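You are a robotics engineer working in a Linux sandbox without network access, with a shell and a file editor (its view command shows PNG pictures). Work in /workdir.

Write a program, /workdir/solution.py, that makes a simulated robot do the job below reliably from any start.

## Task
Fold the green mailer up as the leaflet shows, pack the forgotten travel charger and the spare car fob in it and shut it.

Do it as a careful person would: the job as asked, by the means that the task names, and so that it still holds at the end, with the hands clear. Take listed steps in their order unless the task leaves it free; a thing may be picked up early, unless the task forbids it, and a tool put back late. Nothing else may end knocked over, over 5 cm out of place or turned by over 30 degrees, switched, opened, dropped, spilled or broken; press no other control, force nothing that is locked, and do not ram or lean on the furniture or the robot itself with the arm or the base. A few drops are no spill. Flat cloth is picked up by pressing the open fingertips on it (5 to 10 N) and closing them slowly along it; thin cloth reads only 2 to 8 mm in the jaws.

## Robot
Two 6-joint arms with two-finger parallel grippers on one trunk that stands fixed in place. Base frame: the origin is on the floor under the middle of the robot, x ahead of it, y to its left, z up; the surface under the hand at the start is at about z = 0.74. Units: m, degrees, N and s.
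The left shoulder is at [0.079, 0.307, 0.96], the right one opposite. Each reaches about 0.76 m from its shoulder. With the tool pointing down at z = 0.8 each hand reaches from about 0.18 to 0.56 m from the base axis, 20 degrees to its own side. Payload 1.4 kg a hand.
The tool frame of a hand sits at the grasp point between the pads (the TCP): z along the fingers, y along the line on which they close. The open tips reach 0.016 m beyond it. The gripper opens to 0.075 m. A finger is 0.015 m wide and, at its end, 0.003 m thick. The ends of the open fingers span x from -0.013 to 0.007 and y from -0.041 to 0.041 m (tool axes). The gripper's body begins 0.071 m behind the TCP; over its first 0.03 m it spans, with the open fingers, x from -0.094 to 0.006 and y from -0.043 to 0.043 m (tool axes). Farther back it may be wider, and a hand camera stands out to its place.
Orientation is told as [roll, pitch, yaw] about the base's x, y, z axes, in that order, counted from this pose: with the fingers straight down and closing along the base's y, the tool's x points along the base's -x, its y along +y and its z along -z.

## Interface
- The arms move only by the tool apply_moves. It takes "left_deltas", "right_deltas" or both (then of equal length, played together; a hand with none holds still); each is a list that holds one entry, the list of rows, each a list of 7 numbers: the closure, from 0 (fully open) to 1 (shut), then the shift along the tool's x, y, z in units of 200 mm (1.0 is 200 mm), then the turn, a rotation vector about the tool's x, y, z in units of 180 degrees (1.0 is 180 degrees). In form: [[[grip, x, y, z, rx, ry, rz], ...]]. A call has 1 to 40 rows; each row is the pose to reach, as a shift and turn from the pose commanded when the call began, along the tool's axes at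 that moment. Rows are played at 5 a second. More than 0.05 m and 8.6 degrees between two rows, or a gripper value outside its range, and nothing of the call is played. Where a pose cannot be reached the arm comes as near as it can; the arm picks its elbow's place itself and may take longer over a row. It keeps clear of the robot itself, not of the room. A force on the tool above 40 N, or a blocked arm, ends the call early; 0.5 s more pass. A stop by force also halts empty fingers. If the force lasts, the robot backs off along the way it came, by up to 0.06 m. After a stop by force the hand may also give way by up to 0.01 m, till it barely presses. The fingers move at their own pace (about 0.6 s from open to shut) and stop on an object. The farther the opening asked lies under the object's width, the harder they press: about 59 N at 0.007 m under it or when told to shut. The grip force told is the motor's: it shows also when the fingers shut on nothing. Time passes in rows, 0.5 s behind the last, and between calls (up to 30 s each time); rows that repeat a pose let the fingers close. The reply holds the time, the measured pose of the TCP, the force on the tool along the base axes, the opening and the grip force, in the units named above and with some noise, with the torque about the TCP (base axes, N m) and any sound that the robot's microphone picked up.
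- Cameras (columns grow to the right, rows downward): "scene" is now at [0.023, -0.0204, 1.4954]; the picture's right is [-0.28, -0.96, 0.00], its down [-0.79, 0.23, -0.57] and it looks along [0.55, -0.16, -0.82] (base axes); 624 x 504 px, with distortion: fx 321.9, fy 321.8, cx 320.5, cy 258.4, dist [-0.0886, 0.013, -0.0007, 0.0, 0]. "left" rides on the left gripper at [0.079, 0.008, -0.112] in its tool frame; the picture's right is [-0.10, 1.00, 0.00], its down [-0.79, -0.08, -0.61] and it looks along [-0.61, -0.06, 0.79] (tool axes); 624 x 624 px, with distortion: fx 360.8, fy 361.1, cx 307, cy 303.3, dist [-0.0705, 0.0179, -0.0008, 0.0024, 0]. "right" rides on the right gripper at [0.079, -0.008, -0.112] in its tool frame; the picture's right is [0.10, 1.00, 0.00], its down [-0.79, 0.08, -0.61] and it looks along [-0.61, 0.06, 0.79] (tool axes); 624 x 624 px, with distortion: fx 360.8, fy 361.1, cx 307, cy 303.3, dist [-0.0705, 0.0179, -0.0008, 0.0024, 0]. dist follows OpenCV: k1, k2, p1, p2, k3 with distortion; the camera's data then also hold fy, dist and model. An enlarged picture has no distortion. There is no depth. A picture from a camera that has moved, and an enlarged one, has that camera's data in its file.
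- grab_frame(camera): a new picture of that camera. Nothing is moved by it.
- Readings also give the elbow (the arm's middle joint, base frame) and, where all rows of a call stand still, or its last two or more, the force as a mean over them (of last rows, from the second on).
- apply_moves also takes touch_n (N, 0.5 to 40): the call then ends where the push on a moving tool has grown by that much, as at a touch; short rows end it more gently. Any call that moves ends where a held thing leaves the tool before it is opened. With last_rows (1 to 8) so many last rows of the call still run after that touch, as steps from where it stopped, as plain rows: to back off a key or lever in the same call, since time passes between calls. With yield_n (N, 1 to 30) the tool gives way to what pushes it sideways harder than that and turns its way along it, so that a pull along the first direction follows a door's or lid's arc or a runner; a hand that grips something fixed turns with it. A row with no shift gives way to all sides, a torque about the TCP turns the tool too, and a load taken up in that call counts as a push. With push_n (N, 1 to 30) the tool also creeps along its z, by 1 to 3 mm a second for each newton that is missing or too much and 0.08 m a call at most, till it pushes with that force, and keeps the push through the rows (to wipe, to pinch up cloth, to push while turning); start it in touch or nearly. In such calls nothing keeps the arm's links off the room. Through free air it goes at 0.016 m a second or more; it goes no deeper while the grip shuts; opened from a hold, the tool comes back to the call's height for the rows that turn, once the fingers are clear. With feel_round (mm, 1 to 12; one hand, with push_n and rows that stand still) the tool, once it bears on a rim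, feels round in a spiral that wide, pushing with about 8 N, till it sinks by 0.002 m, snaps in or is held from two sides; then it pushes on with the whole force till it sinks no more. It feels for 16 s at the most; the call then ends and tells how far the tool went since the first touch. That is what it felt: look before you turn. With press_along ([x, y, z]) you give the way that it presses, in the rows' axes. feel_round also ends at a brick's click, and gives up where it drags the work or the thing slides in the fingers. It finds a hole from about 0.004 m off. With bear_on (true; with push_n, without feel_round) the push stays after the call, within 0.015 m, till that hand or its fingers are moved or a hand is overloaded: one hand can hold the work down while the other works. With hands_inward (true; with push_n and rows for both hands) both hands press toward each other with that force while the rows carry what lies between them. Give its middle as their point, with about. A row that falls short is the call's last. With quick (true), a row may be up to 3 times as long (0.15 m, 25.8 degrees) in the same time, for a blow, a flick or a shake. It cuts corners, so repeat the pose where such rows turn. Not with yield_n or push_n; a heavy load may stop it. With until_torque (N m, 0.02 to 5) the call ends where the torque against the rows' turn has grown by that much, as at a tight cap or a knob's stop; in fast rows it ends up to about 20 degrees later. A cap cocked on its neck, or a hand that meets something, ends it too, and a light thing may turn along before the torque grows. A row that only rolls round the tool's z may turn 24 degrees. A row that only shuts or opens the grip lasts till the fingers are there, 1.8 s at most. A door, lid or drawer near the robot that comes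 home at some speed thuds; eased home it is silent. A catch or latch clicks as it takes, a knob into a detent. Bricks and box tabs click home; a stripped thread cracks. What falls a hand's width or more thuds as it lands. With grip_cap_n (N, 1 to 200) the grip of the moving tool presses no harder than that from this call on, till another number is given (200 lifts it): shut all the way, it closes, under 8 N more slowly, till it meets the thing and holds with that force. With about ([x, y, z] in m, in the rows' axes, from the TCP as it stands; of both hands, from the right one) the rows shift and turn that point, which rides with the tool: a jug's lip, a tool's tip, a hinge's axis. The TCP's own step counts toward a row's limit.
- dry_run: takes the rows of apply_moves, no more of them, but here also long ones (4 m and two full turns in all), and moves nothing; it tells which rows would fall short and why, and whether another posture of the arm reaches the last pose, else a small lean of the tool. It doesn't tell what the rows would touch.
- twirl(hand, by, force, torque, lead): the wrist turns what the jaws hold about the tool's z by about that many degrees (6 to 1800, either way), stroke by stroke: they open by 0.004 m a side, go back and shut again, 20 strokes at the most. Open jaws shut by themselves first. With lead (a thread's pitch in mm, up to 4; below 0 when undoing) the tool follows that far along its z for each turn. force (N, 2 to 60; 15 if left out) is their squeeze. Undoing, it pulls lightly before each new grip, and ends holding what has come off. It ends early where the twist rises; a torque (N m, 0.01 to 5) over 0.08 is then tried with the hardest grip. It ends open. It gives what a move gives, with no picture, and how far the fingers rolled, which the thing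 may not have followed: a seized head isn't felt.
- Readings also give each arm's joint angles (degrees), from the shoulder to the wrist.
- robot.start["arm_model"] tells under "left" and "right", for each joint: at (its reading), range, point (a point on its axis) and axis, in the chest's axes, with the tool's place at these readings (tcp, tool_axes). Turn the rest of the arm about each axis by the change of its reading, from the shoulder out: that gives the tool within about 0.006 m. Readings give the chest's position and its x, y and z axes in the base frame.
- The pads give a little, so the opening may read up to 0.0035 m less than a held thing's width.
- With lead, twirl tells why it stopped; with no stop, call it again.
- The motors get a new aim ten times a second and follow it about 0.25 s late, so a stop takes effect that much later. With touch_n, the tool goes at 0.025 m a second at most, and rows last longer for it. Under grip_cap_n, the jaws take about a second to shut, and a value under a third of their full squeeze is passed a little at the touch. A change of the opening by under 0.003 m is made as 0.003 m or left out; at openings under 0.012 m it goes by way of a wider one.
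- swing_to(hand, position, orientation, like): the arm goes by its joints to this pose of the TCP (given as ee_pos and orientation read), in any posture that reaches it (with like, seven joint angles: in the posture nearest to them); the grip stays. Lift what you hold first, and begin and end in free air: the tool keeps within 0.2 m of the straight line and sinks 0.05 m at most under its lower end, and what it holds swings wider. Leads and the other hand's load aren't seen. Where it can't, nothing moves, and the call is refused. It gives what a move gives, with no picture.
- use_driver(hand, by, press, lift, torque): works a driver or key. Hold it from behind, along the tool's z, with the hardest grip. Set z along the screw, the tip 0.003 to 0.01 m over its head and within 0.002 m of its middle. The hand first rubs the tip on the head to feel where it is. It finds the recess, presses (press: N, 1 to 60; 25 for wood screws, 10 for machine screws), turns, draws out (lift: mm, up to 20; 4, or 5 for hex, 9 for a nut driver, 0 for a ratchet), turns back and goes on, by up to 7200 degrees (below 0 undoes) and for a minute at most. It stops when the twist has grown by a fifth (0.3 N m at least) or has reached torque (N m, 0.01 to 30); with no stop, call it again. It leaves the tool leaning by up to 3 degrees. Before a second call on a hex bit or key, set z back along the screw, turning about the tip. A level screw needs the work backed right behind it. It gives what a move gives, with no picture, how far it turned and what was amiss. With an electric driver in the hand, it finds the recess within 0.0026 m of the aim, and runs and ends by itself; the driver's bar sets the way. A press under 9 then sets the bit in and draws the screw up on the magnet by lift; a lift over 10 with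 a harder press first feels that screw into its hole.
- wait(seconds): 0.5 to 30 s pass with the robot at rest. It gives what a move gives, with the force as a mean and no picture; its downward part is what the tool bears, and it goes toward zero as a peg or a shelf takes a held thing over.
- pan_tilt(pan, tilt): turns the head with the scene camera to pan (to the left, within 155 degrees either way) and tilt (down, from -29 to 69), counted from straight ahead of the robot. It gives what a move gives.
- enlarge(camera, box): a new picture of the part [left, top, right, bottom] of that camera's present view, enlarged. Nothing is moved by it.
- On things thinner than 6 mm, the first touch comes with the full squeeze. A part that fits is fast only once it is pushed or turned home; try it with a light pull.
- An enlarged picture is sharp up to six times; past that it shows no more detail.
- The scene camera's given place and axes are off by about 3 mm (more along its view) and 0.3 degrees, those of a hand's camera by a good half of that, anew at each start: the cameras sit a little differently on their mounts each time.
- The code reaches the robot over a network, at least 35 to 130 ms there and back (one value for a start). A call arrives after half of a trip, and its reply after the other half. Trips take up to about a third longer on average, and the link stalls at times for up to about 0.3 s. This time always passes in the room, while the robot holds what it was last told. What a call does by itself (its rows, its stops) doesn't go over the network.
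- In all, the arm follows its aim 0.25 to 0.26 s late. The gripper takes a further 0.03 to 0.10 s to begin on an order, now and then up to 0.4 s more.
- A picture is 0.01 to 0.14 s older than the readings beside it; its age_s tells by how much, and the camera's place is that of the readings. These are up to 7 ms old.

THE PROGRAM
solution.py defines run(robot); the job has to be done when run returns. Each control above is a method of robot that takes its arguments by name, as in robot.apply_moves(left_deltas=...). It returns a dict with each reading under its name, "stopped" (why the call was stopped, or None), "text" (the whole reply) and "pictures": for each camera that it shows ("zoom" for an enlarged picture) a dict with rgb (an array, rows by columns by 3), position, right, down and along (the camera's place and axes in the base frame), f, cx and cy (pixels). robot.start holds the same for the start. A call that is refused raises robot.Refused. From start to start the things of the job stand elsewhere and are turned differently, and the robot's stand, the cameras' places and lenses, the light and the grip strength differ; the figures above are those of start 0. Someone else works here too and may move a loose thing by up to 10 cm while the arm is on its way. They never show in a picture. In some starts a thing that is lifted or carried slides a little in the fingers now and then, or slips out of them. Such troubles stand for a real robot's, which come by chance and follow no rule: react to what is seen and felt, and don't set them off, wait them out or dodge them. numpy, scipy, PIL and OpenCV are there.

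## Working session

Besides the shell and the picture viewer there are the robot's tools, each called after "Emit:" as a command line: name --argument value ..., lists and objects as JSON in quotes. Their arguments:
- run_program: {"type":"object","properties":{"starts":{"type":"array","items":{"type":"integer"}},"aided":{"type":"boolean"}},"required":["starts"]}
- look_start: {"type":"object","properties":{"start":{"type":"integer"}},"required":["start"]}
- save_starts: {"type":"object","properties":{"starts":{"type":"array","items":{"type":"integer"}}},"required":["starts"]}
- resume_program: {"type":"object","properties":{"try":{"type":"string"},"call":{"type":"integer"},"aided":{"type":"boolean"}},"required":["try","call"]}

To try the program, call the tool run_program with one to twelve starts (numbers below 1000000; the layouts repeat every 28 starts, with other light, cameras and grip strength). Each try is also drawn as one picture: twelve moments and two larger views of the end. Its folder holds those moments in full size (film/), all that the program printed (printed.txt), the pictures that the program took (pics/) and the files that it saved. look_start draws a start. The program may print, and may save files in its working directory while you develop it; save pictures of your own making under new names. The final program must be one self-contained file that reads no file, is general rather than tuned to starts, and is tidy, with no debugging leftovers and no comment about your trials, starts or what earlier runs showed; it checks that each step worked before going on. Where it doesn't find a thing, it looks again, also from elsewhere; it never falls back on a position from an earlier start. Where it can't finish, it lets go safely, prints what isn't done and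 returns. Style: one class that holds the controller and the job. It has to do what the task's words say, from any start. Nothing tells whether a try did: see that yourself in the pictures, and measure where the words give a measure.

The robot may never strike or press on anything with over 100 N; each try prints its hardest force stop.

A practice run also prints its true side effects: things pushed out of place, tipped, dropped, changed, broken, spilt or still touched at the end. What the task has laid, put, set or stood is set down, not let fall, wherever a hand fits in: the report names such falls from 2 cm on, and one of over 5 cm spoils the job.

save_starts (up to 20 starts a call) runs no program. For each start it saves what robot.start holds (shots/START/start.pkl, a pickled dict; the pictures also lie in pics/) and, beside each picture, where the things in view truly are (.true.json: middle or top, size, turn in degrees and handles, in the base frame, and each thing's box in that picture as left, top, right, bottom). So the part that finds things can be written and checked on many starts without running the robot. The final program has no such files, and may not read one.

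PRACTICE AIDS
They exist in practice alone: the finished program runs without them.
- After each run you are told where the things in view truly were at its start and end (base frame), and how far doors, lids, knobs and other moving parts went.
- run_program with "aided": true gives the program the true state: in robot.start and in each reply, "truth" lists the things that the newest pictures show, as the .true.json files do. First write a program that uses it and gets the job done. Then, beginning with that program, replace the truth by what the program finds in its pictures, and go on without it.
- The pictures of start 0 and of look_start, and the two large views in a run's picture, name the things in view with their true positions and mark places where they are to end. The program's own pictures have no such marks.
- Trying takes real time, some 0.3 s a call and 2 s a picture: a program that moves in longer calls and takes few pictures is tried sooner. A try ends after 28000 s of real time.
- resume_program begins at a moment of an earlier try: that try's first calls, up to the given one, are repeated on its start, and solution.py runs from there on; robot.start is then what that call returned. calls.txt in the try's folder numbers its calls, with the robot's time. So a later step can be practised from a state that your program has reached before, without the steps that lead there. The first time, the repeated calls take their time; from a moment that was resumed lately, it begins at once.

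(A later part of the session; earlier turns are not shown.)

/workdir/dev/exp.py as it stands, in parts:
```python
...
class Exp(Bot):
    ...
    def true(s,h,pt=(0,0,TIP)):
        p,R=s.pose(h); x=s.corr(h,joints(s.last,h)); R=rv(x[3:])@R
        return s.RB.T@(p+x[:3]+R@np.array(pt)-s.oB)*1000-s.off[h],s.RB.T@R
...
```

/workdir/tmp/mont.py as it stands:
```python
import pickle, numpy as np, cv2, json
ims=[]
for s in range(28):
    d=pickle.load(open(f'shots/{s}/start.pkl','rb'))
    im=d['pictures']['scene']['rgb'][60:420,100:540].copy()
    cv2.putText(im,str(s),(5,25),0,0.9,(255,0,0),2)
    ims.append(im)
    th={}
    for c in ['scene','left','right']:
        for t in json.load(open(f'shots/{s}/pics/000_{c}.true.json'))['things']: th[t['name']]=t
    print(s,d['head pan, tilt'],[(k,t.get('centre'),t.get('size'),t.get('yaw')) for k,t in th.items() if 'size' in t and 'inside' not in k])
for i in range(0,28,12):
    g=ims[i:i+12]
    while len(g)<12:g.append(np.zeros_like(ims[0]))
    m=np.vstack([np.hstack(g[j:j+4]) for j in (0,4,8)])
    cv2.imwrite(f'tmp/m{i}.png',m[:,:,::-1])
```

```bash
cd /workdir; ls; ls dev runs; wc -l dev/*.py; cat solution.py
```

```text
dev
pics
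runs
shots
solution.py
start0
tmp
dev:
__pycache__
blank.py
cal4.pkl
exp.py
kin.py
lib.py
mont.py

runs:
003_start1
004_start1
005_start1
006_start4
007_start4
008_start4
009_start4
010_start4
011_start4
012_start4
013_start4
014_start4
015_start4
016_start4
   73 dev/blank.py
  101 dev/exp.py
   30 dev/kin.py
   70 dev/lib.py
   10 dev/mont.py
  284 total
import sys; sys.path.insert(0,'/workdir/dev')
from exp import *
def run(robot):
    b=Exp(robot,4,('015',35))
    try:
        b.scene=b.grab('scene')
        t=np.radians(50); Rr=frame((-np.sin(t),0,-np.cos(t)),(0,-1,0)); R=lambda *P,F=None:(P,Rr,1,None,F)
        def at(a,r=50): a=np.radians(a); return R(96+r*np.cos(a)+3*np.sin(a),0,1.5+r*np.sin(a)-3*np.cos(a))
        for a in (60,45,30):
            b.go(right=[at(a,45)],v=.08); b.say('   back',['right'])
        b.call('wait',seconds=8); b.say('wait',['right'])
        Rl=frame((0.2,0,-1),(0,-1,0))
        b.go(left=[((-40,0,30),frame((0.8,0,-1),(0,-1,0)),1),((-88,0,30),frame((0.8,0,-1),(0,-1,0)),1),((-88,0,3),frame((0.8,0,-1),(0,-1,0)),1),((-88,0,3),frame((0.8,0,-1),(0,-1,0)),1,None,(0,0,-12))])
        Rr=frame((-.3,0,-1),(0,-1,0))
        cur=30
        for a in (150,172):
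            b.go(right=[at(x,45) for x in np.linspace(cur,a,7)],v=.08); b.say('bent%d'%a,['right'])
            b.zoom(b.oB+b.RB@A(.0,0,0.05),.16)
            b.call('wait',seconds=4); b.say('wait',['right'])
            b.go(right=[at(x,45) for x in np.linspace(a,40,7)],v=.08); b.say('   back',['right']); cur=40
        b.call('wait',seconds=10); b.say('wait',['right'])
        b.zoom(b.oB+b.RB@A(.05,0,0.05),.16)
    finally: b.save()
if __name__=='__main__':
    os.chdir('/tmp'); run(Fake(4))
```

```bash
cd /workdir; cat dev/lib.py dev/kin.py dev/blank.py dev/exp.py dev/mont.py
```

```text
import numpy as np, cv2, pickle, time, os
from scipy.spatial.transform import Rotation as Rot, Slerp
R0=np.diag([-1.,1,-1])
def rpy(r,p,y): return Rot.from_euler('xyz',[r,p,y],degrees=True).as_matrix()@R0
def torpy(R): return Rot.from_matrix(R@R0).as_euler('xyz',degrees=True)
def rv(v): return Rot.from_rotvec(v).as_matrix()
def logR(R): return Rot.from_matrix(R).as_rotvec()
def rx(a): return rv([np.radians(a),0,0])
def ry(a): return rv([0,np.radians(a),0])
def rz(a): return rv([0,0,np.radians(a)])
A=lambda *a: np.array(a,float)
np.set_printoptions(precision=4,suppress=True,linewidth=200)
class Bot:
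    def __init__(s,robot,cmd=None):
        s.r=robot; s.last=robot.start; s.log=[]; s.t0=time.time(); s.n=0
        s.cmd={h:[*s.pose(h),0.0 if s.last[h+'_grip_width']>0.05 else 1.0] for h in('left','right')}
        if cmd: s.cmd=cmd
    def pose(s,h): return np.array(s.last[h+'_ee_pos']),rpy(*s.last[h+'_orientation'])
    def call(s,name,**kw):
        r=getattr(s.r,name)(**kw); s.n+=1
        if 'left_ee_pos' in r: s.last=r
        s.log.append(dict(n=s.n,name=name,kw=kw,r=r,state={k:v for k,v in s.last.items() if k not in('pictures',)},cmd={h:[np.copy(x) for x in c] for h,c in s.cmd.items()},wall=time.time()-s.t0))
        return r
    def save(s): pickle.dump(s.log,open('log.pkl','wb'))
    def interp(s,paths,v,w):
        n=max(len(p) for p in paths.values()); out={h:[] for h in paths}; cur={h:s.cmd[h] for h in paths}
        for i in range(n):
            nx={}
            for h,p in paths.items():
                q=list(p[min(i,len(p)-1)]); q+= [None]*(3-len(q))
                nx[h]=[cur[h][j] if q[j] is None else q[j] for j in range(3)]
            k=max(max(np.linalg.norm(nx[h][0]-cur[h][0])/(v/5),np.degrees(np.linalg.norm(logR(cur[h][1].T@nx[h][1])))/(w/5)) for h in paths)
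            k=max(1,int(np.ceil(k-1e-6)))
            for h in paths:
                d=logR(cur[h][1].T@nx[h][1])
                for j in range(1,k+1): out[h].append([cur[h][0]+(nx[h][0]-cur[h][0])*j/k,cur[h][1]@rv(d*j/k),nx[h][2]])
            cur=nx
        return out
    def move(s,left=None,right=None,v=0.15,w=40,**kw):
        paths={h:p for h,p in(('left',left),('right',right)) if p}
        rows=s.interp(paths,v,w); n=len(next(iter(rows.values())))
        for i in range(0,n,40):
            a={}
            for h in paths:
                p0,Rr,_=s.cmd[h]
                a[h+'_deltas']=[[[float(g),*map(float,Rr.T@(p-p0)/0.2),*map(float,logR(Rr.T@R)/np.pi)] for p,R,g in rows[h][i:i+40]]]
                s.cmd[h]=rows[h][i:i+40][-1]
            r=s.call('apply_moves',**a,**kw)
            if r['stopped']:
                print('  STOP',r['stopped'])
                for h in paths: s.cmd[h]=[*s.pose(h),s.cmd[h][2]]
                break
        return r
    def rep(s,tag,hands=('left','right')):
        for h in hands:
            p,R=s.pose(h); c=s.cmd[h]
            print(f"[{s.n} t={s.last['t']} w={time.time()-s.t0:.0f}] {tag} {h[0]} p",np.round(p*1000,1),'err',np.round((p-c[0])*1000,1),np.round(np.degrees(logR(R@c[1].T)),1),'F',s.last[h+'_ft_force'],'g',s.last[h+'_grip_width'])
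    def grab(s,cam): 
        r=s.call('grab_frame',camera=cam); s.truth=r.get('truth'); return r['pictures'][cam]
    def zoom(s,P,half,cam=None):
        c=cam or s.scene; x,y=project(c,np.array(P))
        h=half*c['f']/((np.array(P)-c['position'])@c['along'])
        box=[int(max(0,x-h*1.24)),int(max(0,y-h)),int(min(624,x+h*1.24)),int(min(504,y+h))]
        r=s.call('enlarge',camera='scene',box=box); s.truth=r.get('truth'); return r['pictures']['zoom']
def project(c,P):
    d=P-np.array(c['position']); z=d@c['along']; x=d@c['right']/z; y=d@c['down']/z
    if 'dist' in c:
        k1,k2,p1,p2,k3=c['dist']; r2=x*x+y*y; k=1+k1*r2+k2*r2*r2+k3*r2**3
        x,y=x*k+2*p1*x*y+p2*(r2+2*x*x),y*k+p1*(r2+2*y*y)+2*p2*x*y
    return np.stack([c['cx']+c['f']*x,c['cy']+c.get('fy',c['f'])*y],-1)
import numpy as np
from lib import *
IDX=[0,1,3,4,5,6]
def rodr(a,t):
    K=np.array([[0,-a[2],a[1]],[a[2],0,-a[0]],[-a[1],a[0],0]]); return np.eye(3)+np.sin(t)*K+(1-np.cos(t))*K@K
class Kin:
    def __init__(s,start,h):
        m=start['arm_model'][h]; C=np.array(start['chest axes']).T; c=np.array(start['chest position'])
        s.q0=np.radians(np.array(m['at'])[IDX]); s.lim=np.radians(np.array(m['range'])[IDX])
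        s.pt=np.array(m['point'])[IDX]@C.T+c; s.ax=np.array(m['axis'])[IDX]@C.T; s.ax/=np.linalg.norm(s.ax,axis=1)[:,None]
        s.p=C@m['tcp']+c; s.R=Rot.from_matrix(C@np.array(m['tool_axes']).T).as_matrix()
    def fk(s,q,full=False):
        R=np.eye(3); t=np.zeros(3); P=[];W=[]
        for i in range(6):
            P.append(R@s.pt[i]+t); W.append(R@s.ax[i])
            Ri=rodr(s.ax[i],q[i]-s.q0[i]); t=t+R@(s.pt[i]-Ri@s.pt[i]); R=R@Ri
        p=R@s.p+t; R=R@s.R
        if not full: return p,R
        P=np.array(P);W=np.array(W)
        return p,R,np.vstack([np.cross(W,p-P).T,W.T]),P,W
    def ik(s,p,R,q=None,it=40):
        q=np.array(s.q0 if q is None else q,float)
        for _ in range(it):
            pp,RR,J,_,_=s.fk(q,True); e=np.r_[p-pp,0.2*logR(R@RR.T)]
            if np.linalg.norm(e)<1e-5: break
            J=J*np.array([1,1,1,.2,.2,.2])[:,None]
            d=np.linalg.solve(J.T@J+1e-5*np.eye(6),J.T@e); q=q+d*min(1,0.4/np.abs(d).max())
        return q,np.linalg.norm(e)
    def margin(s,q): return np.degrees(np.minimum(q-s.lim[:,0],s.lim[:,1]-q))
def joints(r,h): return np.radians(np.array(r[h+'_joint angles'])[IDX])
import numpy as np, cv2
from lib import *
from scipy.ndimage import map_coordinates
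from scipy.optimize import least_squares
T=0.003
def arc(c,r,a0,a1,n): return [(c[0]+r*np.cos(a),c[1]+r*np.sin(a)) for a in np.radians(np.linspace(a0,a1,n))]
HALF=arc((0,-124.5),10.5,90,0,5)+[(93,-124.5),(93,-122.5),(121,-121),(145.8,-107.5),(145.8,-64),(142.5,-60.5),(96,-60.5),(96,-58.5),(163.3,-58.5),(163.3,-54.7),(234.5,-51.5),(234.5,51.5),(163.3,54.7),(163.3,58.5),(96,58.5),(96,60.5),(142.5,60.5),(145.8,64),(145.8,107.5),(121,121),(93,122.5),(93,124.6),(85.5,124.6),(85.5,126.5),(95,127.5),(105,132),(115,139.5),(125,150),(134,161),(142.3,173.5),(142.3,208.5),(85.5,228.5),(85.5,236.3),(80,236.3)]+arc((60,276),20,0,90,6)
OUT=np.array(HALF+[(-u,v) for u,v in HALF[::-1]][:-1])/1000
def green(rgb):
    a=rgb.astype('f4')+4; return (a[...,1]-a[...,0])/(a[...,1]+a[...,0])
def samples(poly,step):
    P=[];N=[]
    for a,b in zip(poly,np.roll(poly,-1,0)):
        L=np.linalg.norm(b-a)
        if L<0.006: continue
        n=max(1,int((L-0.004)/step)); d=(b-a)/L
        for t in (np.arange(n)+.5)/n: P.append(a+d*(0.002+t*(L-0.004))); N.append([d[1],-d[0]])
    return np.array(P),np.array(N)
SP,SN=samples(OUT,0.004)
keep=~((np.abs(np.abs(SP[:,1])-.0595)<.002)&(np.abs(SP[:,0])<.148))
SP,SN=SP[keep],SN[keep]
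def moved(c,x,about=None):
    c=dict(c); R=rv(x[3:]); p=np.array(c['position']); o=p if about is None else about
    c['position']=o+R@(p-o)+x[:3]
    for k in('right','down','along'): c[k]=R@c[k]
    return c
def world(pose,uv,z):
    a=pose[2]; return np.c_[pose[0]+np.cos(a)*uv[:,0]-np.sin(a)*uv[:,1],pose[1]+np.sin(a)*uv[:,0]+np.cos(a)*uv[:,1],np.broadcast_to(z,len(uv))]
def find_edges(g,c,pose,rng,thr=0.08):
    P=world(pose,SP,0.743); Q=world(pose,SP+SN*0.001,0.743)
    a=project(c,P); t=project(c,world(pose,SP+SN[:,::-1]*[-.001,.001],0.743))-a
    n=np.c_[t[:,1],-t[:,0]]; n/=np.linalg.norm(n,axis=1)[:,None]; n*=np.sign(np.sum(n*(project(c,Q)-a),1))[:,None]
    s=np.arange(-rng,rng+.1,0.5); X=a[:,None]+n[:,None]*s[None,:,None]
    v=map_coordinates(g,[X[...,1],X[...,0]],order=1,cval=np.nan)
    d=v[:,:-4]-v[:,4:]; d=np.nan_to_num(d); i=d.argmax(1); k=np.arange(len(a))
    w=np.clip(d-0.6*d.max(1,keepdims=True),0,None)*(np.abs(np.arange(d.shape[1])-i[:,None])<4)
    off=(w*s[2:-2]).sum(1)/(w.sum(1)+1e-9)
    ok=(d[k,i]>thr)&((P-c['position'])@c['along']>0.03)&(np.abs(off)<rng-2)
    return a+n*off[:,None],n,ok
def green(rgb):
    a=cv2.GaussianBlur(rgb.astype('f4'),(0,0),.7)+4; m=np.maximum(a[...,0],a[...,2]*.95); return (a[...,1]-m)/(a[...,1]+m)
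def rays(c,px):
    px=np.asarray(px,float).reshape(-1,1,2)
    Kc=np.array([[c['f'],0,c['cx']],[0,c.get('fy',c['f']),c['cy']],[0,0,1]])
    n=cv2.undistortPoints(px,Kc,np.array(c.get('dist',np.zeros(5)),float))[:,0]
    return n[:,:1]*c['right']+n[:,1:]*c['down']+c['along']
_m=np.zeros((700,700),'u1'); cv2.fillPoly(_m,[np.round((OUT*1000+[350,250])*16).astype('i4')],1,shift=4)
SDF=cv2.distanceTransform(1-_m,cv2.DIST_L2,5)-cv2.distanceTransform(_m,cv2.DIST_L2,5)
def sdf(pose,P):
    d=P[:,:2]-pose[:2]; c,s=np.cos(pose[2]),np.sin(pose[2])
    return map_coordinates(SDF,[(c*d[:,1]-s*d[:,0])*1000+250,(c*d[:,0]+s*d[:,1])*1000+350],order=1,mode='nearest')
def rim(c):
    g=green(c['rgb']); m=cv2.morphologyEx((g>.08).astype('u1'),cv2.MORPH_OPEN,np.ones((3,3)))
    m=cv2.morphologyEx(m,cv2.MORPH_CLOSE,np.ones((5,5)))
    lum=cv2.blur(c['rgb'][...,0].astype('f4'),(3,3)); out=cv2.dilate(lum,np.ones((7,7)))
    cs=[k[:,0] for k in cv2.findContours(m,cv2.RETR_EXTERNAL,cv2.CHAIN_APPROX_NONE)[0] if cv2.contourArea(k)>1500]
    if not cs: return np.zeros((0,2))
    p=np.vstack(cs)[::4]; h,w=m.shape
    p=p[(p[:,0]>3)&(p[:,1]>3)&(p[:,0]<w-4)&(p[:,1]<h-4)]
    return p[out[p[:,1],p[:,0]]>1.7*np.median(lum[m>0])]
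def fit_hand(c,pm,pose,x0=np.zeros(6)):
    d=rays(c,rim(c)); o=np.array(c['position']); pose=np.array(pose); best=None
    def f(x):
        R=rv(x[3:]); oo=pm+R@(o-pm)+x[:3]; dd=d@R.T; P=oo+dd*((.743-oo[2])/np.minimum(dd[:,2],-.05))[:,None]
        return np.r_[sdf(pose,P),x*[300,300,300,30,30,30]]
    x=x0
    for sc in(12,5,2): x=least_squares(f,x,loss='cauchy',f_scale=sc,x_scale=[.001]*3+[.005]*3).x
    g=green(c['rgb']); P3=world(pose,SP,.743)
    for rng in (6,4,4):
        e,n,ok=find_edges(g,moved(c,x,pm),pose,rng)
        f2=lambda x: np.r_[np.sum((project(moved(c,x,pm),P3[ok])-e[ok])*n[ok],1),x*[30,30,30,3,3,3]]
        x=least_squares(f2,x,loss='cauchy',f_scale=rng/8).x
    return x,(e[ok],n[ok],P3[ok]),(np.abs(f2(x)[:-6])<.7).sum()
from blank import *; from kin import *
H=('left','right'); TIP=0.016; TAB=0.74; STIFF=A(75,75,70,10.5,11,10)
def unit(v): v=np.array(v,float); return v/np.linalg.norm(v)
def frame(z,x):
    z=unit(z); x=unit(np.array(x,float)-z*(np.array(x)@z)); return np.c_[x,np.cross(z,x),z]
SHORT={'right front ear':'RFE','left front ear':'LFE','right back ear':'RBE','left back ear':'LBE','front wall':'F','back wall':'B','lid':'L','tuck flap':'T','right lid wing':'RW','left lid wing':'LW','right outer wall':'RO','right wall top':'RT','right inner wall':'RI','left outer wall':'LO','left wall top':'LT','left inner wall':'LI'}
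class Exp(Bot):
    def __init__(s,robot,key,resume=None):
        Bot.__init__(s,robot); s.key=key; st=pickle.load(open(f'/workdir/shots/{key}/start.pkl','rb'))
        s.K={h:Kin(st,h) for h in H}; s.z={h:np.zeros(12) for h in H}; s.ang={}; s.off={h:np.zeros(3) for h in H}; s.box=None; s.upd(robot.start)
        f=f'/workdir/dev/cal{key}.pkl'
        if os.path.exists(f): s.z=pickle.load(open(f,'rb'))
        s.q={h:joints(s.last,h) for h in H}; s.fake=isinstance(robot,Fake)
        s.fix()
        if resume:
            import glob
            l=[l for l in pickle.load(open(glob.glob(f'/workdir/runs/{resume[0]}*/log.pkl')[0],'rb')) if l['n']==resume[1]][0]
            s.cmd=l['cmd']; s.n=resume[1]; s.last=l['state']; s.upd(l['r']); s.fix(); s.q={h:joints(s.last,h) for h in H}
            if s.fake: robot.st=dict(l['state']); robot.P={h:tuple(s.cmd[h][:2]) for h in H}; robot.q=dict(s.q)
    def upd(s,r):
        s.seen={}
        for t in r.get('truth',[]):
            if t['name']=='green mailer': s.box=A(*t['centre'][:2],np.radians(t['yaw'])); s.boxz=t['centre'][2]; s.tilt=t['tilt']
            elif t['name'][13:] in SHORT: s.seen[SHORT[t['name'][13:]]]=t['now']
        s.ang.update(s.seen)
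    def fix(s): s.B=np.array(s.box); s.RB=rz(np.degrees(s.B[2])); s.oB=A(s.B[0],s.B[1],TAB)
    def call(s,name,**kw):
        r=Bot.call(s,name,**kw); s.upd(r)
        for x in r.get('text','').split('\n'):
            if any(w in x for w in('reach','sound','click','thud','crack','heard')): print('  !!',x)
        return r
    def corr(s,h,q):
        return s.K[h].fk(q,True)[2]@s.z[h][:6]
    def true(s,h,pt=(0,0,TIP)):
        p,R=s.pose(h); x=s.corr(h,joints(s.last,h)); R=rv(x[3:])@R
        return s.RB.T@(p+x[:3]+R@np.array(pt)-s.oB)*1000-s.off[h],s.RB.T@R
    def tocmd(s,h,P,R,pt,F=None):
        R=s.RB@R; c=s.oB+s.RB@(np.array(P)+s.off[h])/1000; p=c-R@np.array(pt)
        q,e=s.K[h].ik(p,R,s.q[h]); x=s.corr(h,q); p=p-x[:3]; R=rv(-x[3:])@R
        q,e=s.K[h].ik(p,R,q); s.q[h]=q
        if F is not None:
            F=s.RB@np.array(F,float); q=q+s.K[h].fk(q,True)[2].T@np.r_[F,np.cross(R@np.array(pt),F)]/STIFF; p,R=s.K[h].fk(q)
        m=s.K[h].margin(q)
        if e>1e-3 or m.min()<1: print('  IK?',h,np.round(P),np.degrees(q).round(0),e)
        return p,R
    def go(s,left=None,right=None,**kw):
        a={}
        for h,path in(('left',left),('right',right)):
            if path:
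                a[h]=[]
                for w in path:
                    P,R,g=w[:3]; pt=w[3] if len(w)>3 and w[3] is not None else (0,0,TIP); a[h].append((*s.tocmd(h,P,R,pt,w[4] if len(w)>4 else None),g))
                s.__dict__.setdefault('want',{})[h]=(np.array(P,float),pt)
        return s.move(**a,**kw)
    def zero(s,h,axis=2):
        P,pt=s.want[h]
        if not s.fake: s.off[h][axis]+=s.true(h,pt)[0][axis]-P[axis]
    def say(s,tag,hands=H):
        o=f"[{s.n} t{s.last['t']:.0f} w{time.time()-s.t0:.0f}] {tag} "
        for h in hands:
            if h in getattr(s,'want',{}):
                P,pt=s.want[h]; t,_=s.true(h,pt); o+=f"{h[0]}{np.round(t,0).astype(int).tolist()} e{np.round(t-P,0).astype(int).tolist()} F{np.round(s.RB.T@s.last[h+'_ft_force']).astype(int).tolist()} "
        d=s.RB.T@A(*(s.box[:2]-s.B[:2]),0)*1000
        o+=f"| box{d[:2].round(0).astype(int).tolist()}{np.degrees(s.box[2]-s.B[2]):.0f}"+(f" tilt{s.tilt}" if s.tilt else '')+' '+' '.join(f'{k}{v:.0f}' for k,v in sorted(s.seen.items()) if abs(v)>=1)
        print(o.replace(', ',','))
    def calibrate(s):
        park={'left':(A(.3,.35,.95),rpy(0,0,0),1),'right':(A(.3,-.35,.95),rpy(0,0,0),1)}; D={h:[] for h in H}
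        views=[((.38,.14,.84),(0,0,-30)),((.40,.14,.84),(0,0,-90)),((.38,.16,.84),(-35,0,0)),((.42,.12,.86),(0,-25,-40)),((.32,.12,.84),(0,0,10))]
        for P,o in views:
            s.move(left=[(A(*P),rpy(*o),1)]*3,right=[(A(P[0],-P[1],P[2]),rpy(-o[0],o[1],-o[2]),1)]*3)
            for h in H:
                c=s.grab(h); pm,Rm=s.pose(h); x,E,n=fit_hand(c,pm,s.B)
                D[h].append((c,s.K[h].fk(joints(s.last,h),True)[2],pm,Rm,*E,x))
        s.solve(D)
    def solve(s,D):
        for h in H:
            sig=np.r_[[.03]*6,[.0015]*3,[.003]*3]
            def cor(z,d): return d[1]@z[:6]+np.r_[d[3]@z[6:9],d[3]@z[9:]]
            F=lambda y: np.concatenate([((d[7]-cor(y*sig,d))/np.r_[[.001]*3,[.004]*3]) for d in D[h]]+[y])
            r=least_squares(F,np.zeros(12),loss='soft_l1'); s.z[h]=r.x*sig
            print(h,np.degrees(s.z[h][:6]).round(1),(s.z[h][6:9]*1000).round(1),[len(d[4]) for d in D[h]],'res',np.abs(r.fun[:-12]).reshape(-1,6).mean(0).round(1))
        pickle.dump(s.z,open(f'/workdir/dev/cal{s.key}.pkl','wb'))
class Fake:
    fake=True
    def __init__(s,key):
        import json
        s.start=pickle.load(open(f'/workdir/shots/{key}/start.pkl','rb')); s.start['truth']=json.load(open(f'/workdir/shots/{key}/pics/000_scene.true.json'))['things']
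        s.st=dict(s.start); s.K={h:Kin(s.start,h) for h in H}; s.P={h:(np.array(s.st[h+'_ee_pos']),rpy(*s.st[h+'_orientation'])) for h in H}; s.q={h:joints(s.st,h) for h in H}; s.trace=[]
    def apply_moves(s,**kw):
        s.st=dict(s.st,text='')
        for h in H:
            if h+'_deltas' in kw:
                p0,R=s.P[h]; bad=None
                for row in kw[h+'_deltas'][0]:
                    p=p0+R@row[1:4]*.2; Rr=R@rv(np.array(row[4:])*np.pi); s.q[h],e=s.K[h].ik(p,Rr,s.q[h]); m=s.K[h].margin(s.q[h])
                    if e>1e-3 or m.min()<1: bad=(h,p.round(3),np.degrees(s.q[h]).round(0))
                if bad: s.st['text']+=f'out of reach {bad}\n'
                s.P[h]=(p,Rr); s.st[h+'_ee_pos']=p; s.st[h+'_orientation']=torpy(Rr); s.st[h+'_joint angles']=np.insert(np.degrees(s.q[h]),2,0); n=len(kw[h+'_deltas'][0])
        s.st['t']+=n*.2+.55
        return s.st
    def __getattr__(s,k): return lambda **kw: dict(s.st,text='',pictures={**s.start['pictures'],'zoom':s.start['pictures']['scene']})
import sys,glob,cv2,numpy as np
# mont.py run pattern cols size [first last]
run=sorted(glob.glob(f'/workdir/runs/{sys.argv[1]}*'))[-1]; fs=sorted(sum([glob.glob(f'{run}/pics/*{p}.png') for p in sys.argv[2].split(',')],[])); cols=int(sys.argv[3]); W=int(sys.argv[4])
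if len(sys.argv)>5: fs=[f for f in fs if int(sys.argv[5])<=int(f.split('/')[-1].split('_')[0])<=int(sys.argv[6])]
ims=[]
for f in fs:
    i=cv2.imread(f); i=(255*(i/255.)**.8).astype('u1'); h=int(W*504/624); k=min(W/i.shape[1],h/i.shape[0]); i=cv2.resize(i,None,fx=k,fy=k,interpolation=cv2.INTER_AREA)
    o=np.zeros((h+1,W+1,3),'u1'); o[:i.shape[0],:i.shape[1]]=i; cv2.putText(o,f.split('/')[-1].split('_')[0],(3,18),0,.6,(0,0,255),2); ims.append(o)
while len(ims)%cols: ims.append(0*ims[0])
cv2.imwrite('/workdir/tmp/a.png',np.vstack([np.hstack(ims[i:i+cols]) for i in range(0,len(ims),cols)])); print(len(fs))
```

View /workdir/start0/pics/000_scene.png

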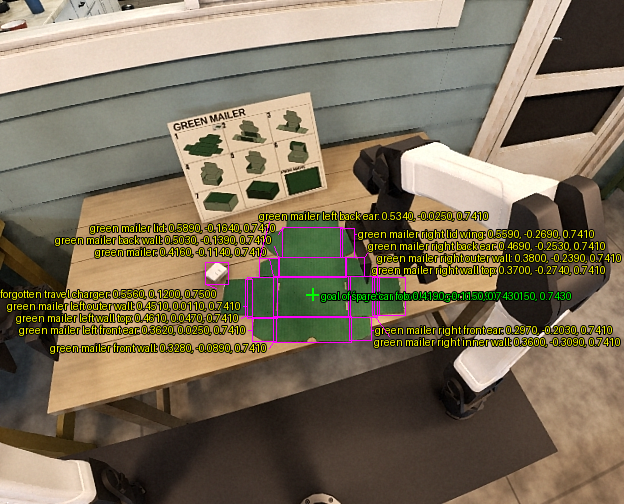

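```bash
cd /workdir; ls tmp pics runs/003_start1 runs/003_start1/pics | head -80; cat runs/016_start4/printed.txt; python3 dev/mont.py 016 zoom 3 500
```

```text
pics:

runs/003_start1:
b1.png
b2.png
blank.png
calls.txt
film
film.png
leaf.png
leaf1.png
leaf2.png
leaf3.png
leaf4.png
pics
printed.txt
solution.py

runs/003_start1/pics:
000_left.json
000_left.png
000_right.json
000_right.png
000_scene.json
000_scene.png
001_zoom.json
001_zoom.png
002_zoom.json
002_zoom.png
003_zoom.json
003_zoom.png
004_zoom.json
004_zoom.png
005_zoom.json
005_zoom.png
006_zoom.json
006_zoom.png
007_zoom.json
007_zoom.png
008_zoom.json
008_zoom.png
010_scene.json
010_scene.png

tmp:
a.png
blank.png
geo.py
leaf.png
m0.png
m12.png
m24.png
mont.py
rect.png
t1.py
t2.py
t3.py
t4.py
t5.py
t6.py
t7.py
[37 t54 w4]    back r[120,1,40] e[-1,1,1] F[0,-1,0] | box[0,0]0 RI3 RO60 RT8
[38 t55 w6]    back r[129,0,32] e[-1,0,0] F[0,-3,1] | box[0,0]0 RI3 RO60 RT8
[39 t55 w8]    back r[136,0,23] e[-1,0,1] F[-1,0,1] | box[0,0]0 RI3 RO60 RT8
[40 t64 w27] wait r[136,0,23] e[-1,0,1] F[-1,0,1] | box[0,0]0 RI3 RO60 RT8
[42 t69 w44] bent150 r[68,-1,31] e[10,-1,5] F[3,-2,3] | box[3,-3]0 RI4 RO139 RT9
[44 t74 w57] wait r[68,-1,31] e[10,-1,5] F[2,0,2] | box[3,-3]0 RI4 RO139 RT9
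[45 t76 w63]    back r[133,1,30] e[1,1,2] F[0,0,1] | box[3,-3]0 RI4 RO80 RT9
[46 t79 w73] bent172 r[67,-1,30] e[15,-1,19] F[5,-1,10] | box[3,-3]0 RI4 RO141 RT9
[48 t84 w86] wait r[66,-1,30] e[15,-1,19] F[6,-2,10] | box[3,-3]0 RI4 RO141 RT9
[49 t87 w96]    back r[132,1,30] e[0,1,2] F[-1,0,0] | box[3,-3]0 RI3 RO83 RT9
[50 t97 w120] wait r[132,0,29] e[0,0,1] F[-1,1,0] | box[3,-3]0 RI3 RO83 RT9
3
```

View /workdir/tmp/a.png

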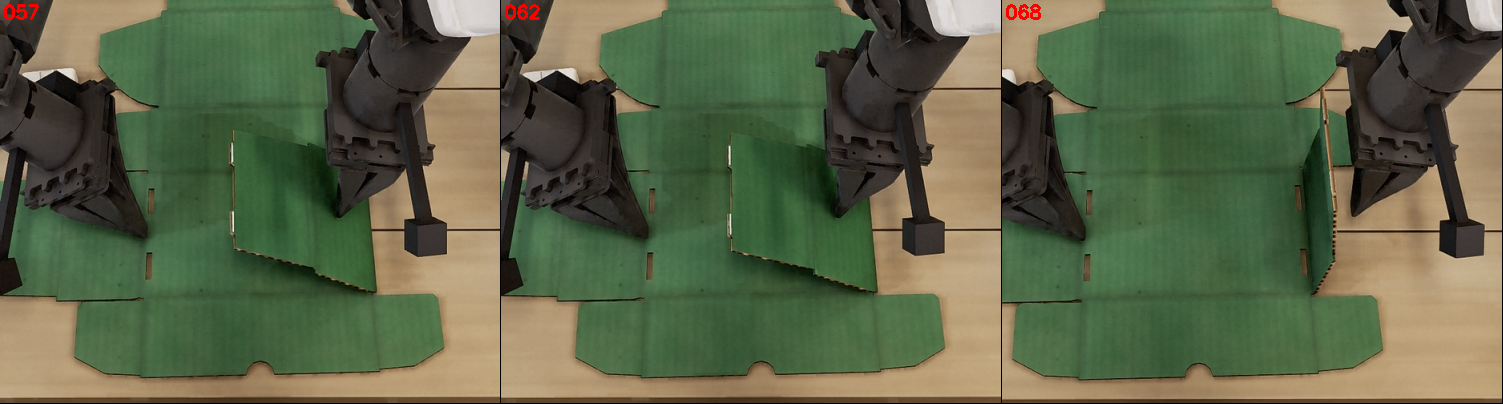

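View /workdir/tmp/leaf.png

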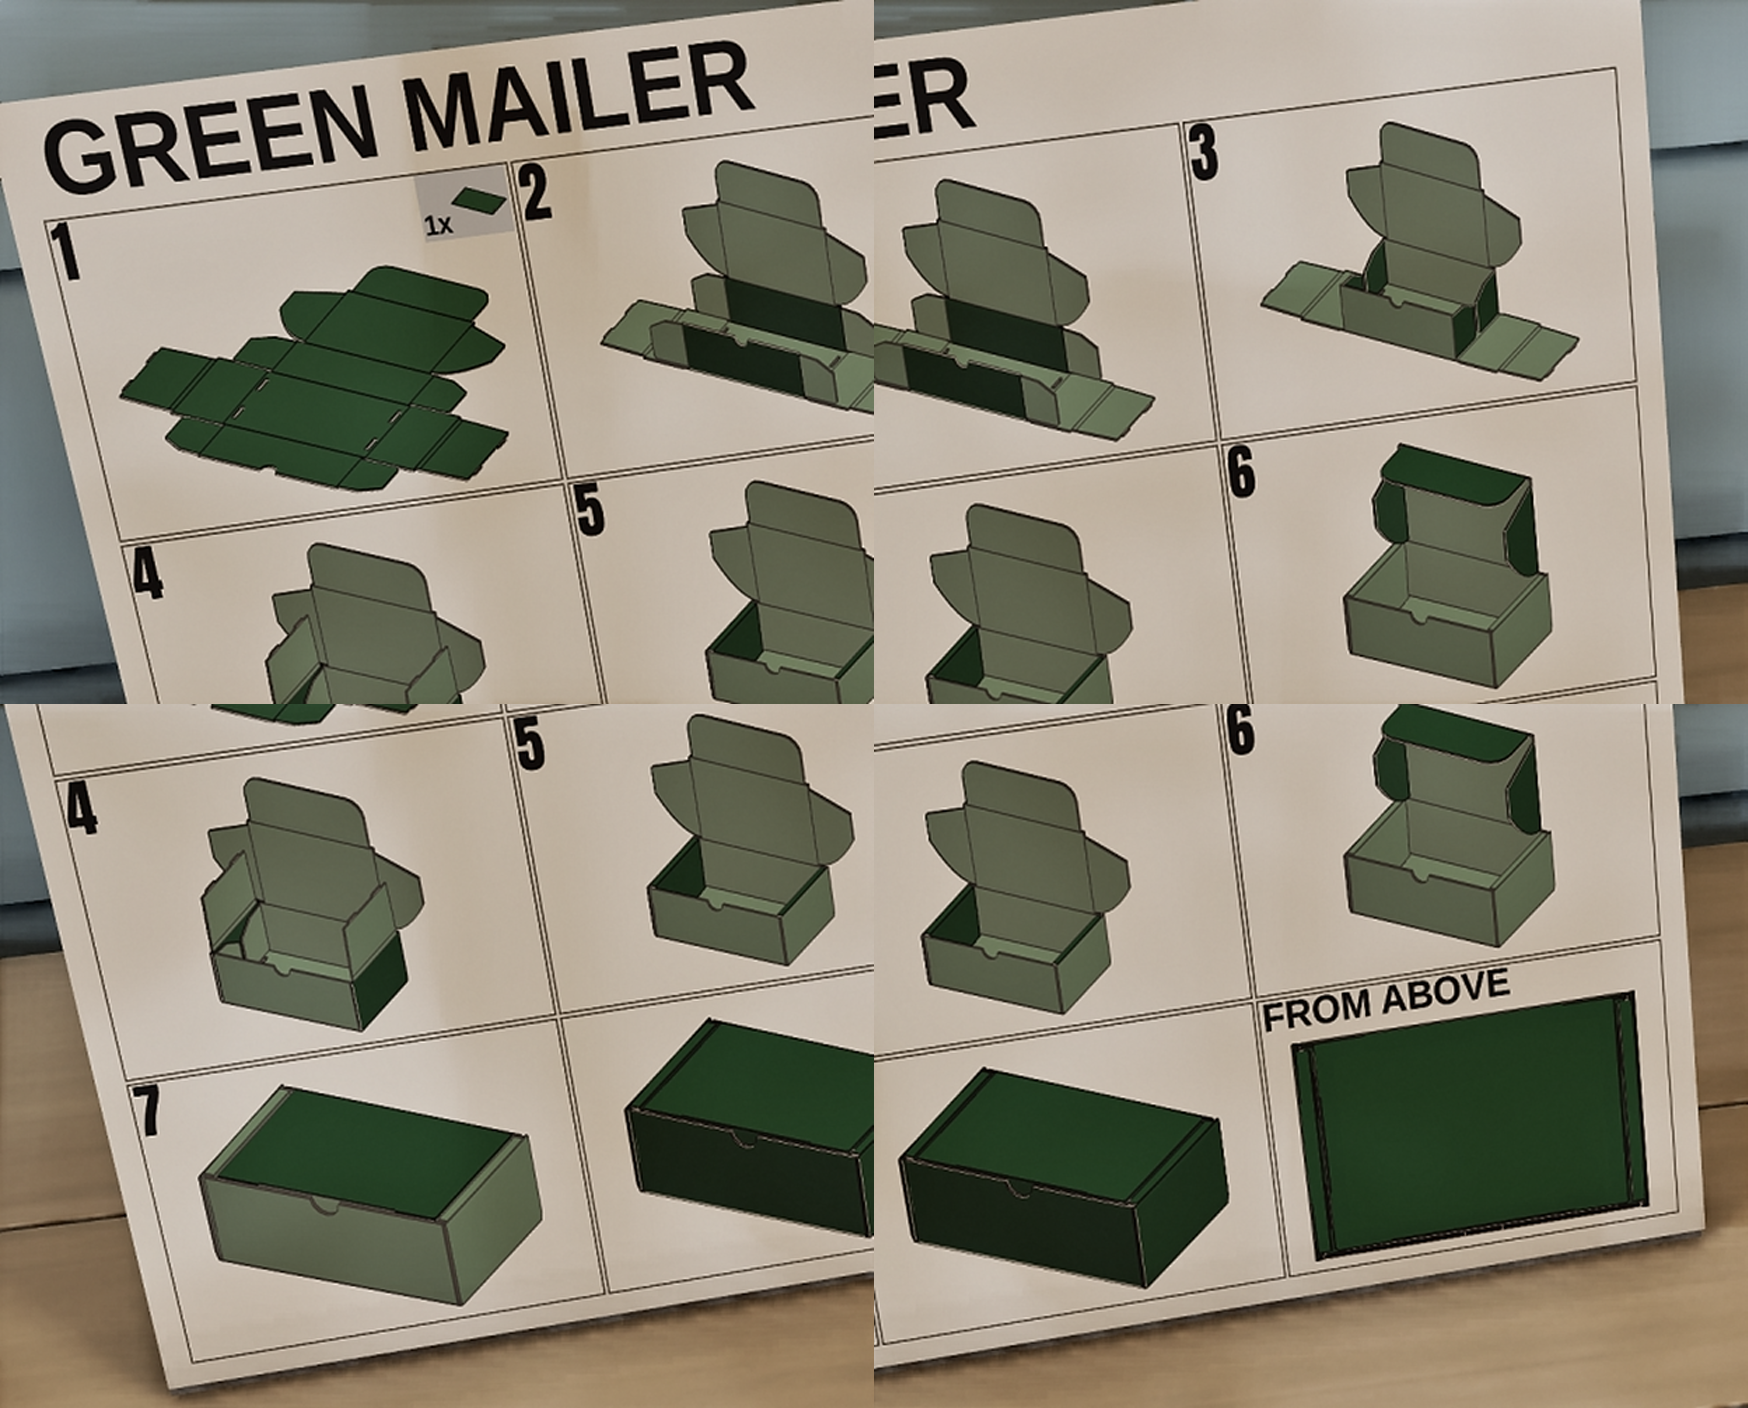

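```bash
cd /workdir; python3 - <<'E'
import json,pickle,numpy as np
for k in range(28):
    t=json.load(open(f'shots/{k}/pics/000_scene.true.json'))['things']
    d={x['name']:x for x in t}
    m=d.get('green mailer'); c=d.get('forgotten travel charger'); f=d.get('spare car fob')
    for cam in ('left','right'):
        t2=json.load(open(f'shots/{k}/pics/000_{cam}.true.json'))['things']
        for x in t2:
            if x['name']=='forgotten travel charger': c=c or x
            if x['name']=='spare car fob': f=f or x
    s=pickle.load(open(f'shots/{k}/start.pkl','rb'))
    g=lambda x: (np.round(x['centre'][:2],3).tolist(),x['yaw']) if x else None
    print(k,g(m),g(c),g(f))
print(json.dumps(t[:3],indent=0)[:1500])
print(s['arm_model']['left'])
E
```

```text
0 ([0.416, -0.114], -106.0) ([0.556, 0.12], 128.0) None
1 ([0.464, -0.056], -115.0) ([0.629, 0.214], 74.0) ([0.567, -0.364], -41.0)
2 ([0.442, -0.286], 2.0) ([0.364, 0.239], -120.0) ([0.404, -0.559], 173.0)
3 ([0.445, -0.028], -143.0) ([0.351, 0.211], -21.0) ([0.343, -0.315], -114.0)
4 ([0.38, -0.023], -94.0) ([0.517, 0.191], -83.0) ([0.415, -0.405], -149.0)
5 ([0.43, -0.08], -148.0) ([0.49, 0.214], -128.0) ([0.42, -0.434], -151.0)
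6 ([0.35, -0.047], -65.0) ([0.349, 0.271], -80.0) ([0.49, -0.38], 46.0)
7 ([0.368, -0.037], -80.0) ([0.396, 0.297], 69.0) ([0.586, -0.313], 134.0)
8 ([0.495, 0.031], -128.0) ([0.497, 0.375], 22.0) ([0.503, -0.245], 43.0)
9 ([0.447, 0.078], -161.0) ([0.361, 0.289], -93.0) ([0.422, -0.286], -141.0)
10 ([0.489, 0.017], 27.0) ([0.493, 0.335], 0.0) ([0.575, -0.195], -44.0)
11 ([0.439, -0.16], -8.0) ([0.406, 0.252], 158.0) ([0.465, -0.537], -128.0)
12 ([0.409, -0.007], -144.0) ([0.509, 0.227], -105.0) ([0.37, -0.562], 93.0)
13 ([0.448, 0.016], -12.0) ([0.268, 0.414], -12.0) ([0.528, -0.344], -66.0)
14 ([0.467, -0.071], -103.0) ([0.533, 0.368], 134.0) ([0.59, -0.334], -120.0)
15 ([0.517, -0.187], 80.0) ([0.419, 0.148], -178.0) ([0.56, -0.54], 75.0)
16 ([0.386, -0.129], -84.0) ([0.536, 0.246], 26.0) ([0.486, -0.43], -79.0)
17 ([0.456, -0.157], -103.0) ([0.638, 0.025], 28.0) ([0.55, -0.478], 73.0)
18 ([0.409, 0.051], -76.0) ([0.367, 0.365], -59.0) ([0.568, -0.32], 73.0)
19 ([0.415, 0.056], -68.0) ([0.576, 0.324], -160.0) ([0.543, -0.279], -150.0)
20 ([0.491, -0.108], -115.0) ([0.435, 0.179], -70.0) ([0.652, -0.384], -28.0)
21 ([0.38, -0.139], -124.0) ([0.421, 0.26], 148.0) ([0.568, -0.428], 42.0)
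22 ([0.488, -0.028], -128.0) ([0.447, 0.319], -61.0) ([0.514, -0.342], -69.0)
23 ([0.44, -0.071], -104.0) ([0.546, 0.236], -45.0) ([0.506, -0.339], -145.0)
24 ([0.464, -0.147], -64.0) ([0.503, 0.228], 48.0) ([0.68, -0.392], -72.0)
25 ([0.382, -0.028], -100.0) ([0.438, 0.339], -173.0) ([0.584, -0.323], -15.0)
26 ([0.391, 0.058], -167.0) ([0.384, 0.519], 21.0) ([0.504, -0.335], 76.0)
27 ([0.369, -0.017], -59.0) ([0.37, 0.347], 166.0) ([0.57, -0.353], -112.0)
[
{
"name": "green mailer",
"centre": [
0.369,
-0.017,
0.741
],
"size": [
0.192,
0.115,
0.003
],
"yaw": -59.0,
"tilt": 0,
"foot_top_z": [
0.74,
0.743
],
"box": [
280,
253,
367,
325
]
},
{
"name": "forgotten travel charger",
"centre": [
0.37,
0.347,
0.75
],
"size": [
0.05,
0.042,
0.02
],
"yaw": 166.0,
"tilt": 0,
"foot_top_z": [
0.74,
0.76
],
"box": [
170,
277,
193,
299
]
},
{
"name": "green mailer inside",
"top": [
0.373,
-0.015,
0.743
],
"size": [
0.148,
0.088
],
"yaw": -59.0
}
]
{'at': [30.13, 14.19, 0.0, 86.49, 79.37, 89.63, 30.08], 'range': [[-148.0, 173.0], [-88.0, 118.0], [0.0, 0.0], [2.0, 175.0], [-88.0, 88.0], [2.0, 178.0], [-118.0, 118.0]], 'point': [[0.06, 0.3, -0.0409], [0.0773, 0.2899, 0.0], [0.0773, 0.2899, 0.0], [0.1333, 0.2574, 0.2559], [0.3511, 0.131, 0.2695], [0.3852, 0.1112, 0.1954], [0.3509, 0.1309, 0.1602]], 'axis': [[0.0, 0.0, -1.0], [0.502, 0.8649, 0.0], [0.0, 0.0, 0.0], [0.502, 0.8649, 0.0], [0.502, 0.8649, 0.0], [0.8649, -0.502, -0.001], [0.0041, 0.0051, 1.0]], 'slides': [False, False, False, False, False, False, False], 'tcp': [0.3064, 0.1303, 0.0294], 'tool_axes': [[-1.0, 0.0008, 0.0041], [0.0008, 1.0, -0.0051], [-0.0041, -0.0051, -1.0]]}
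```

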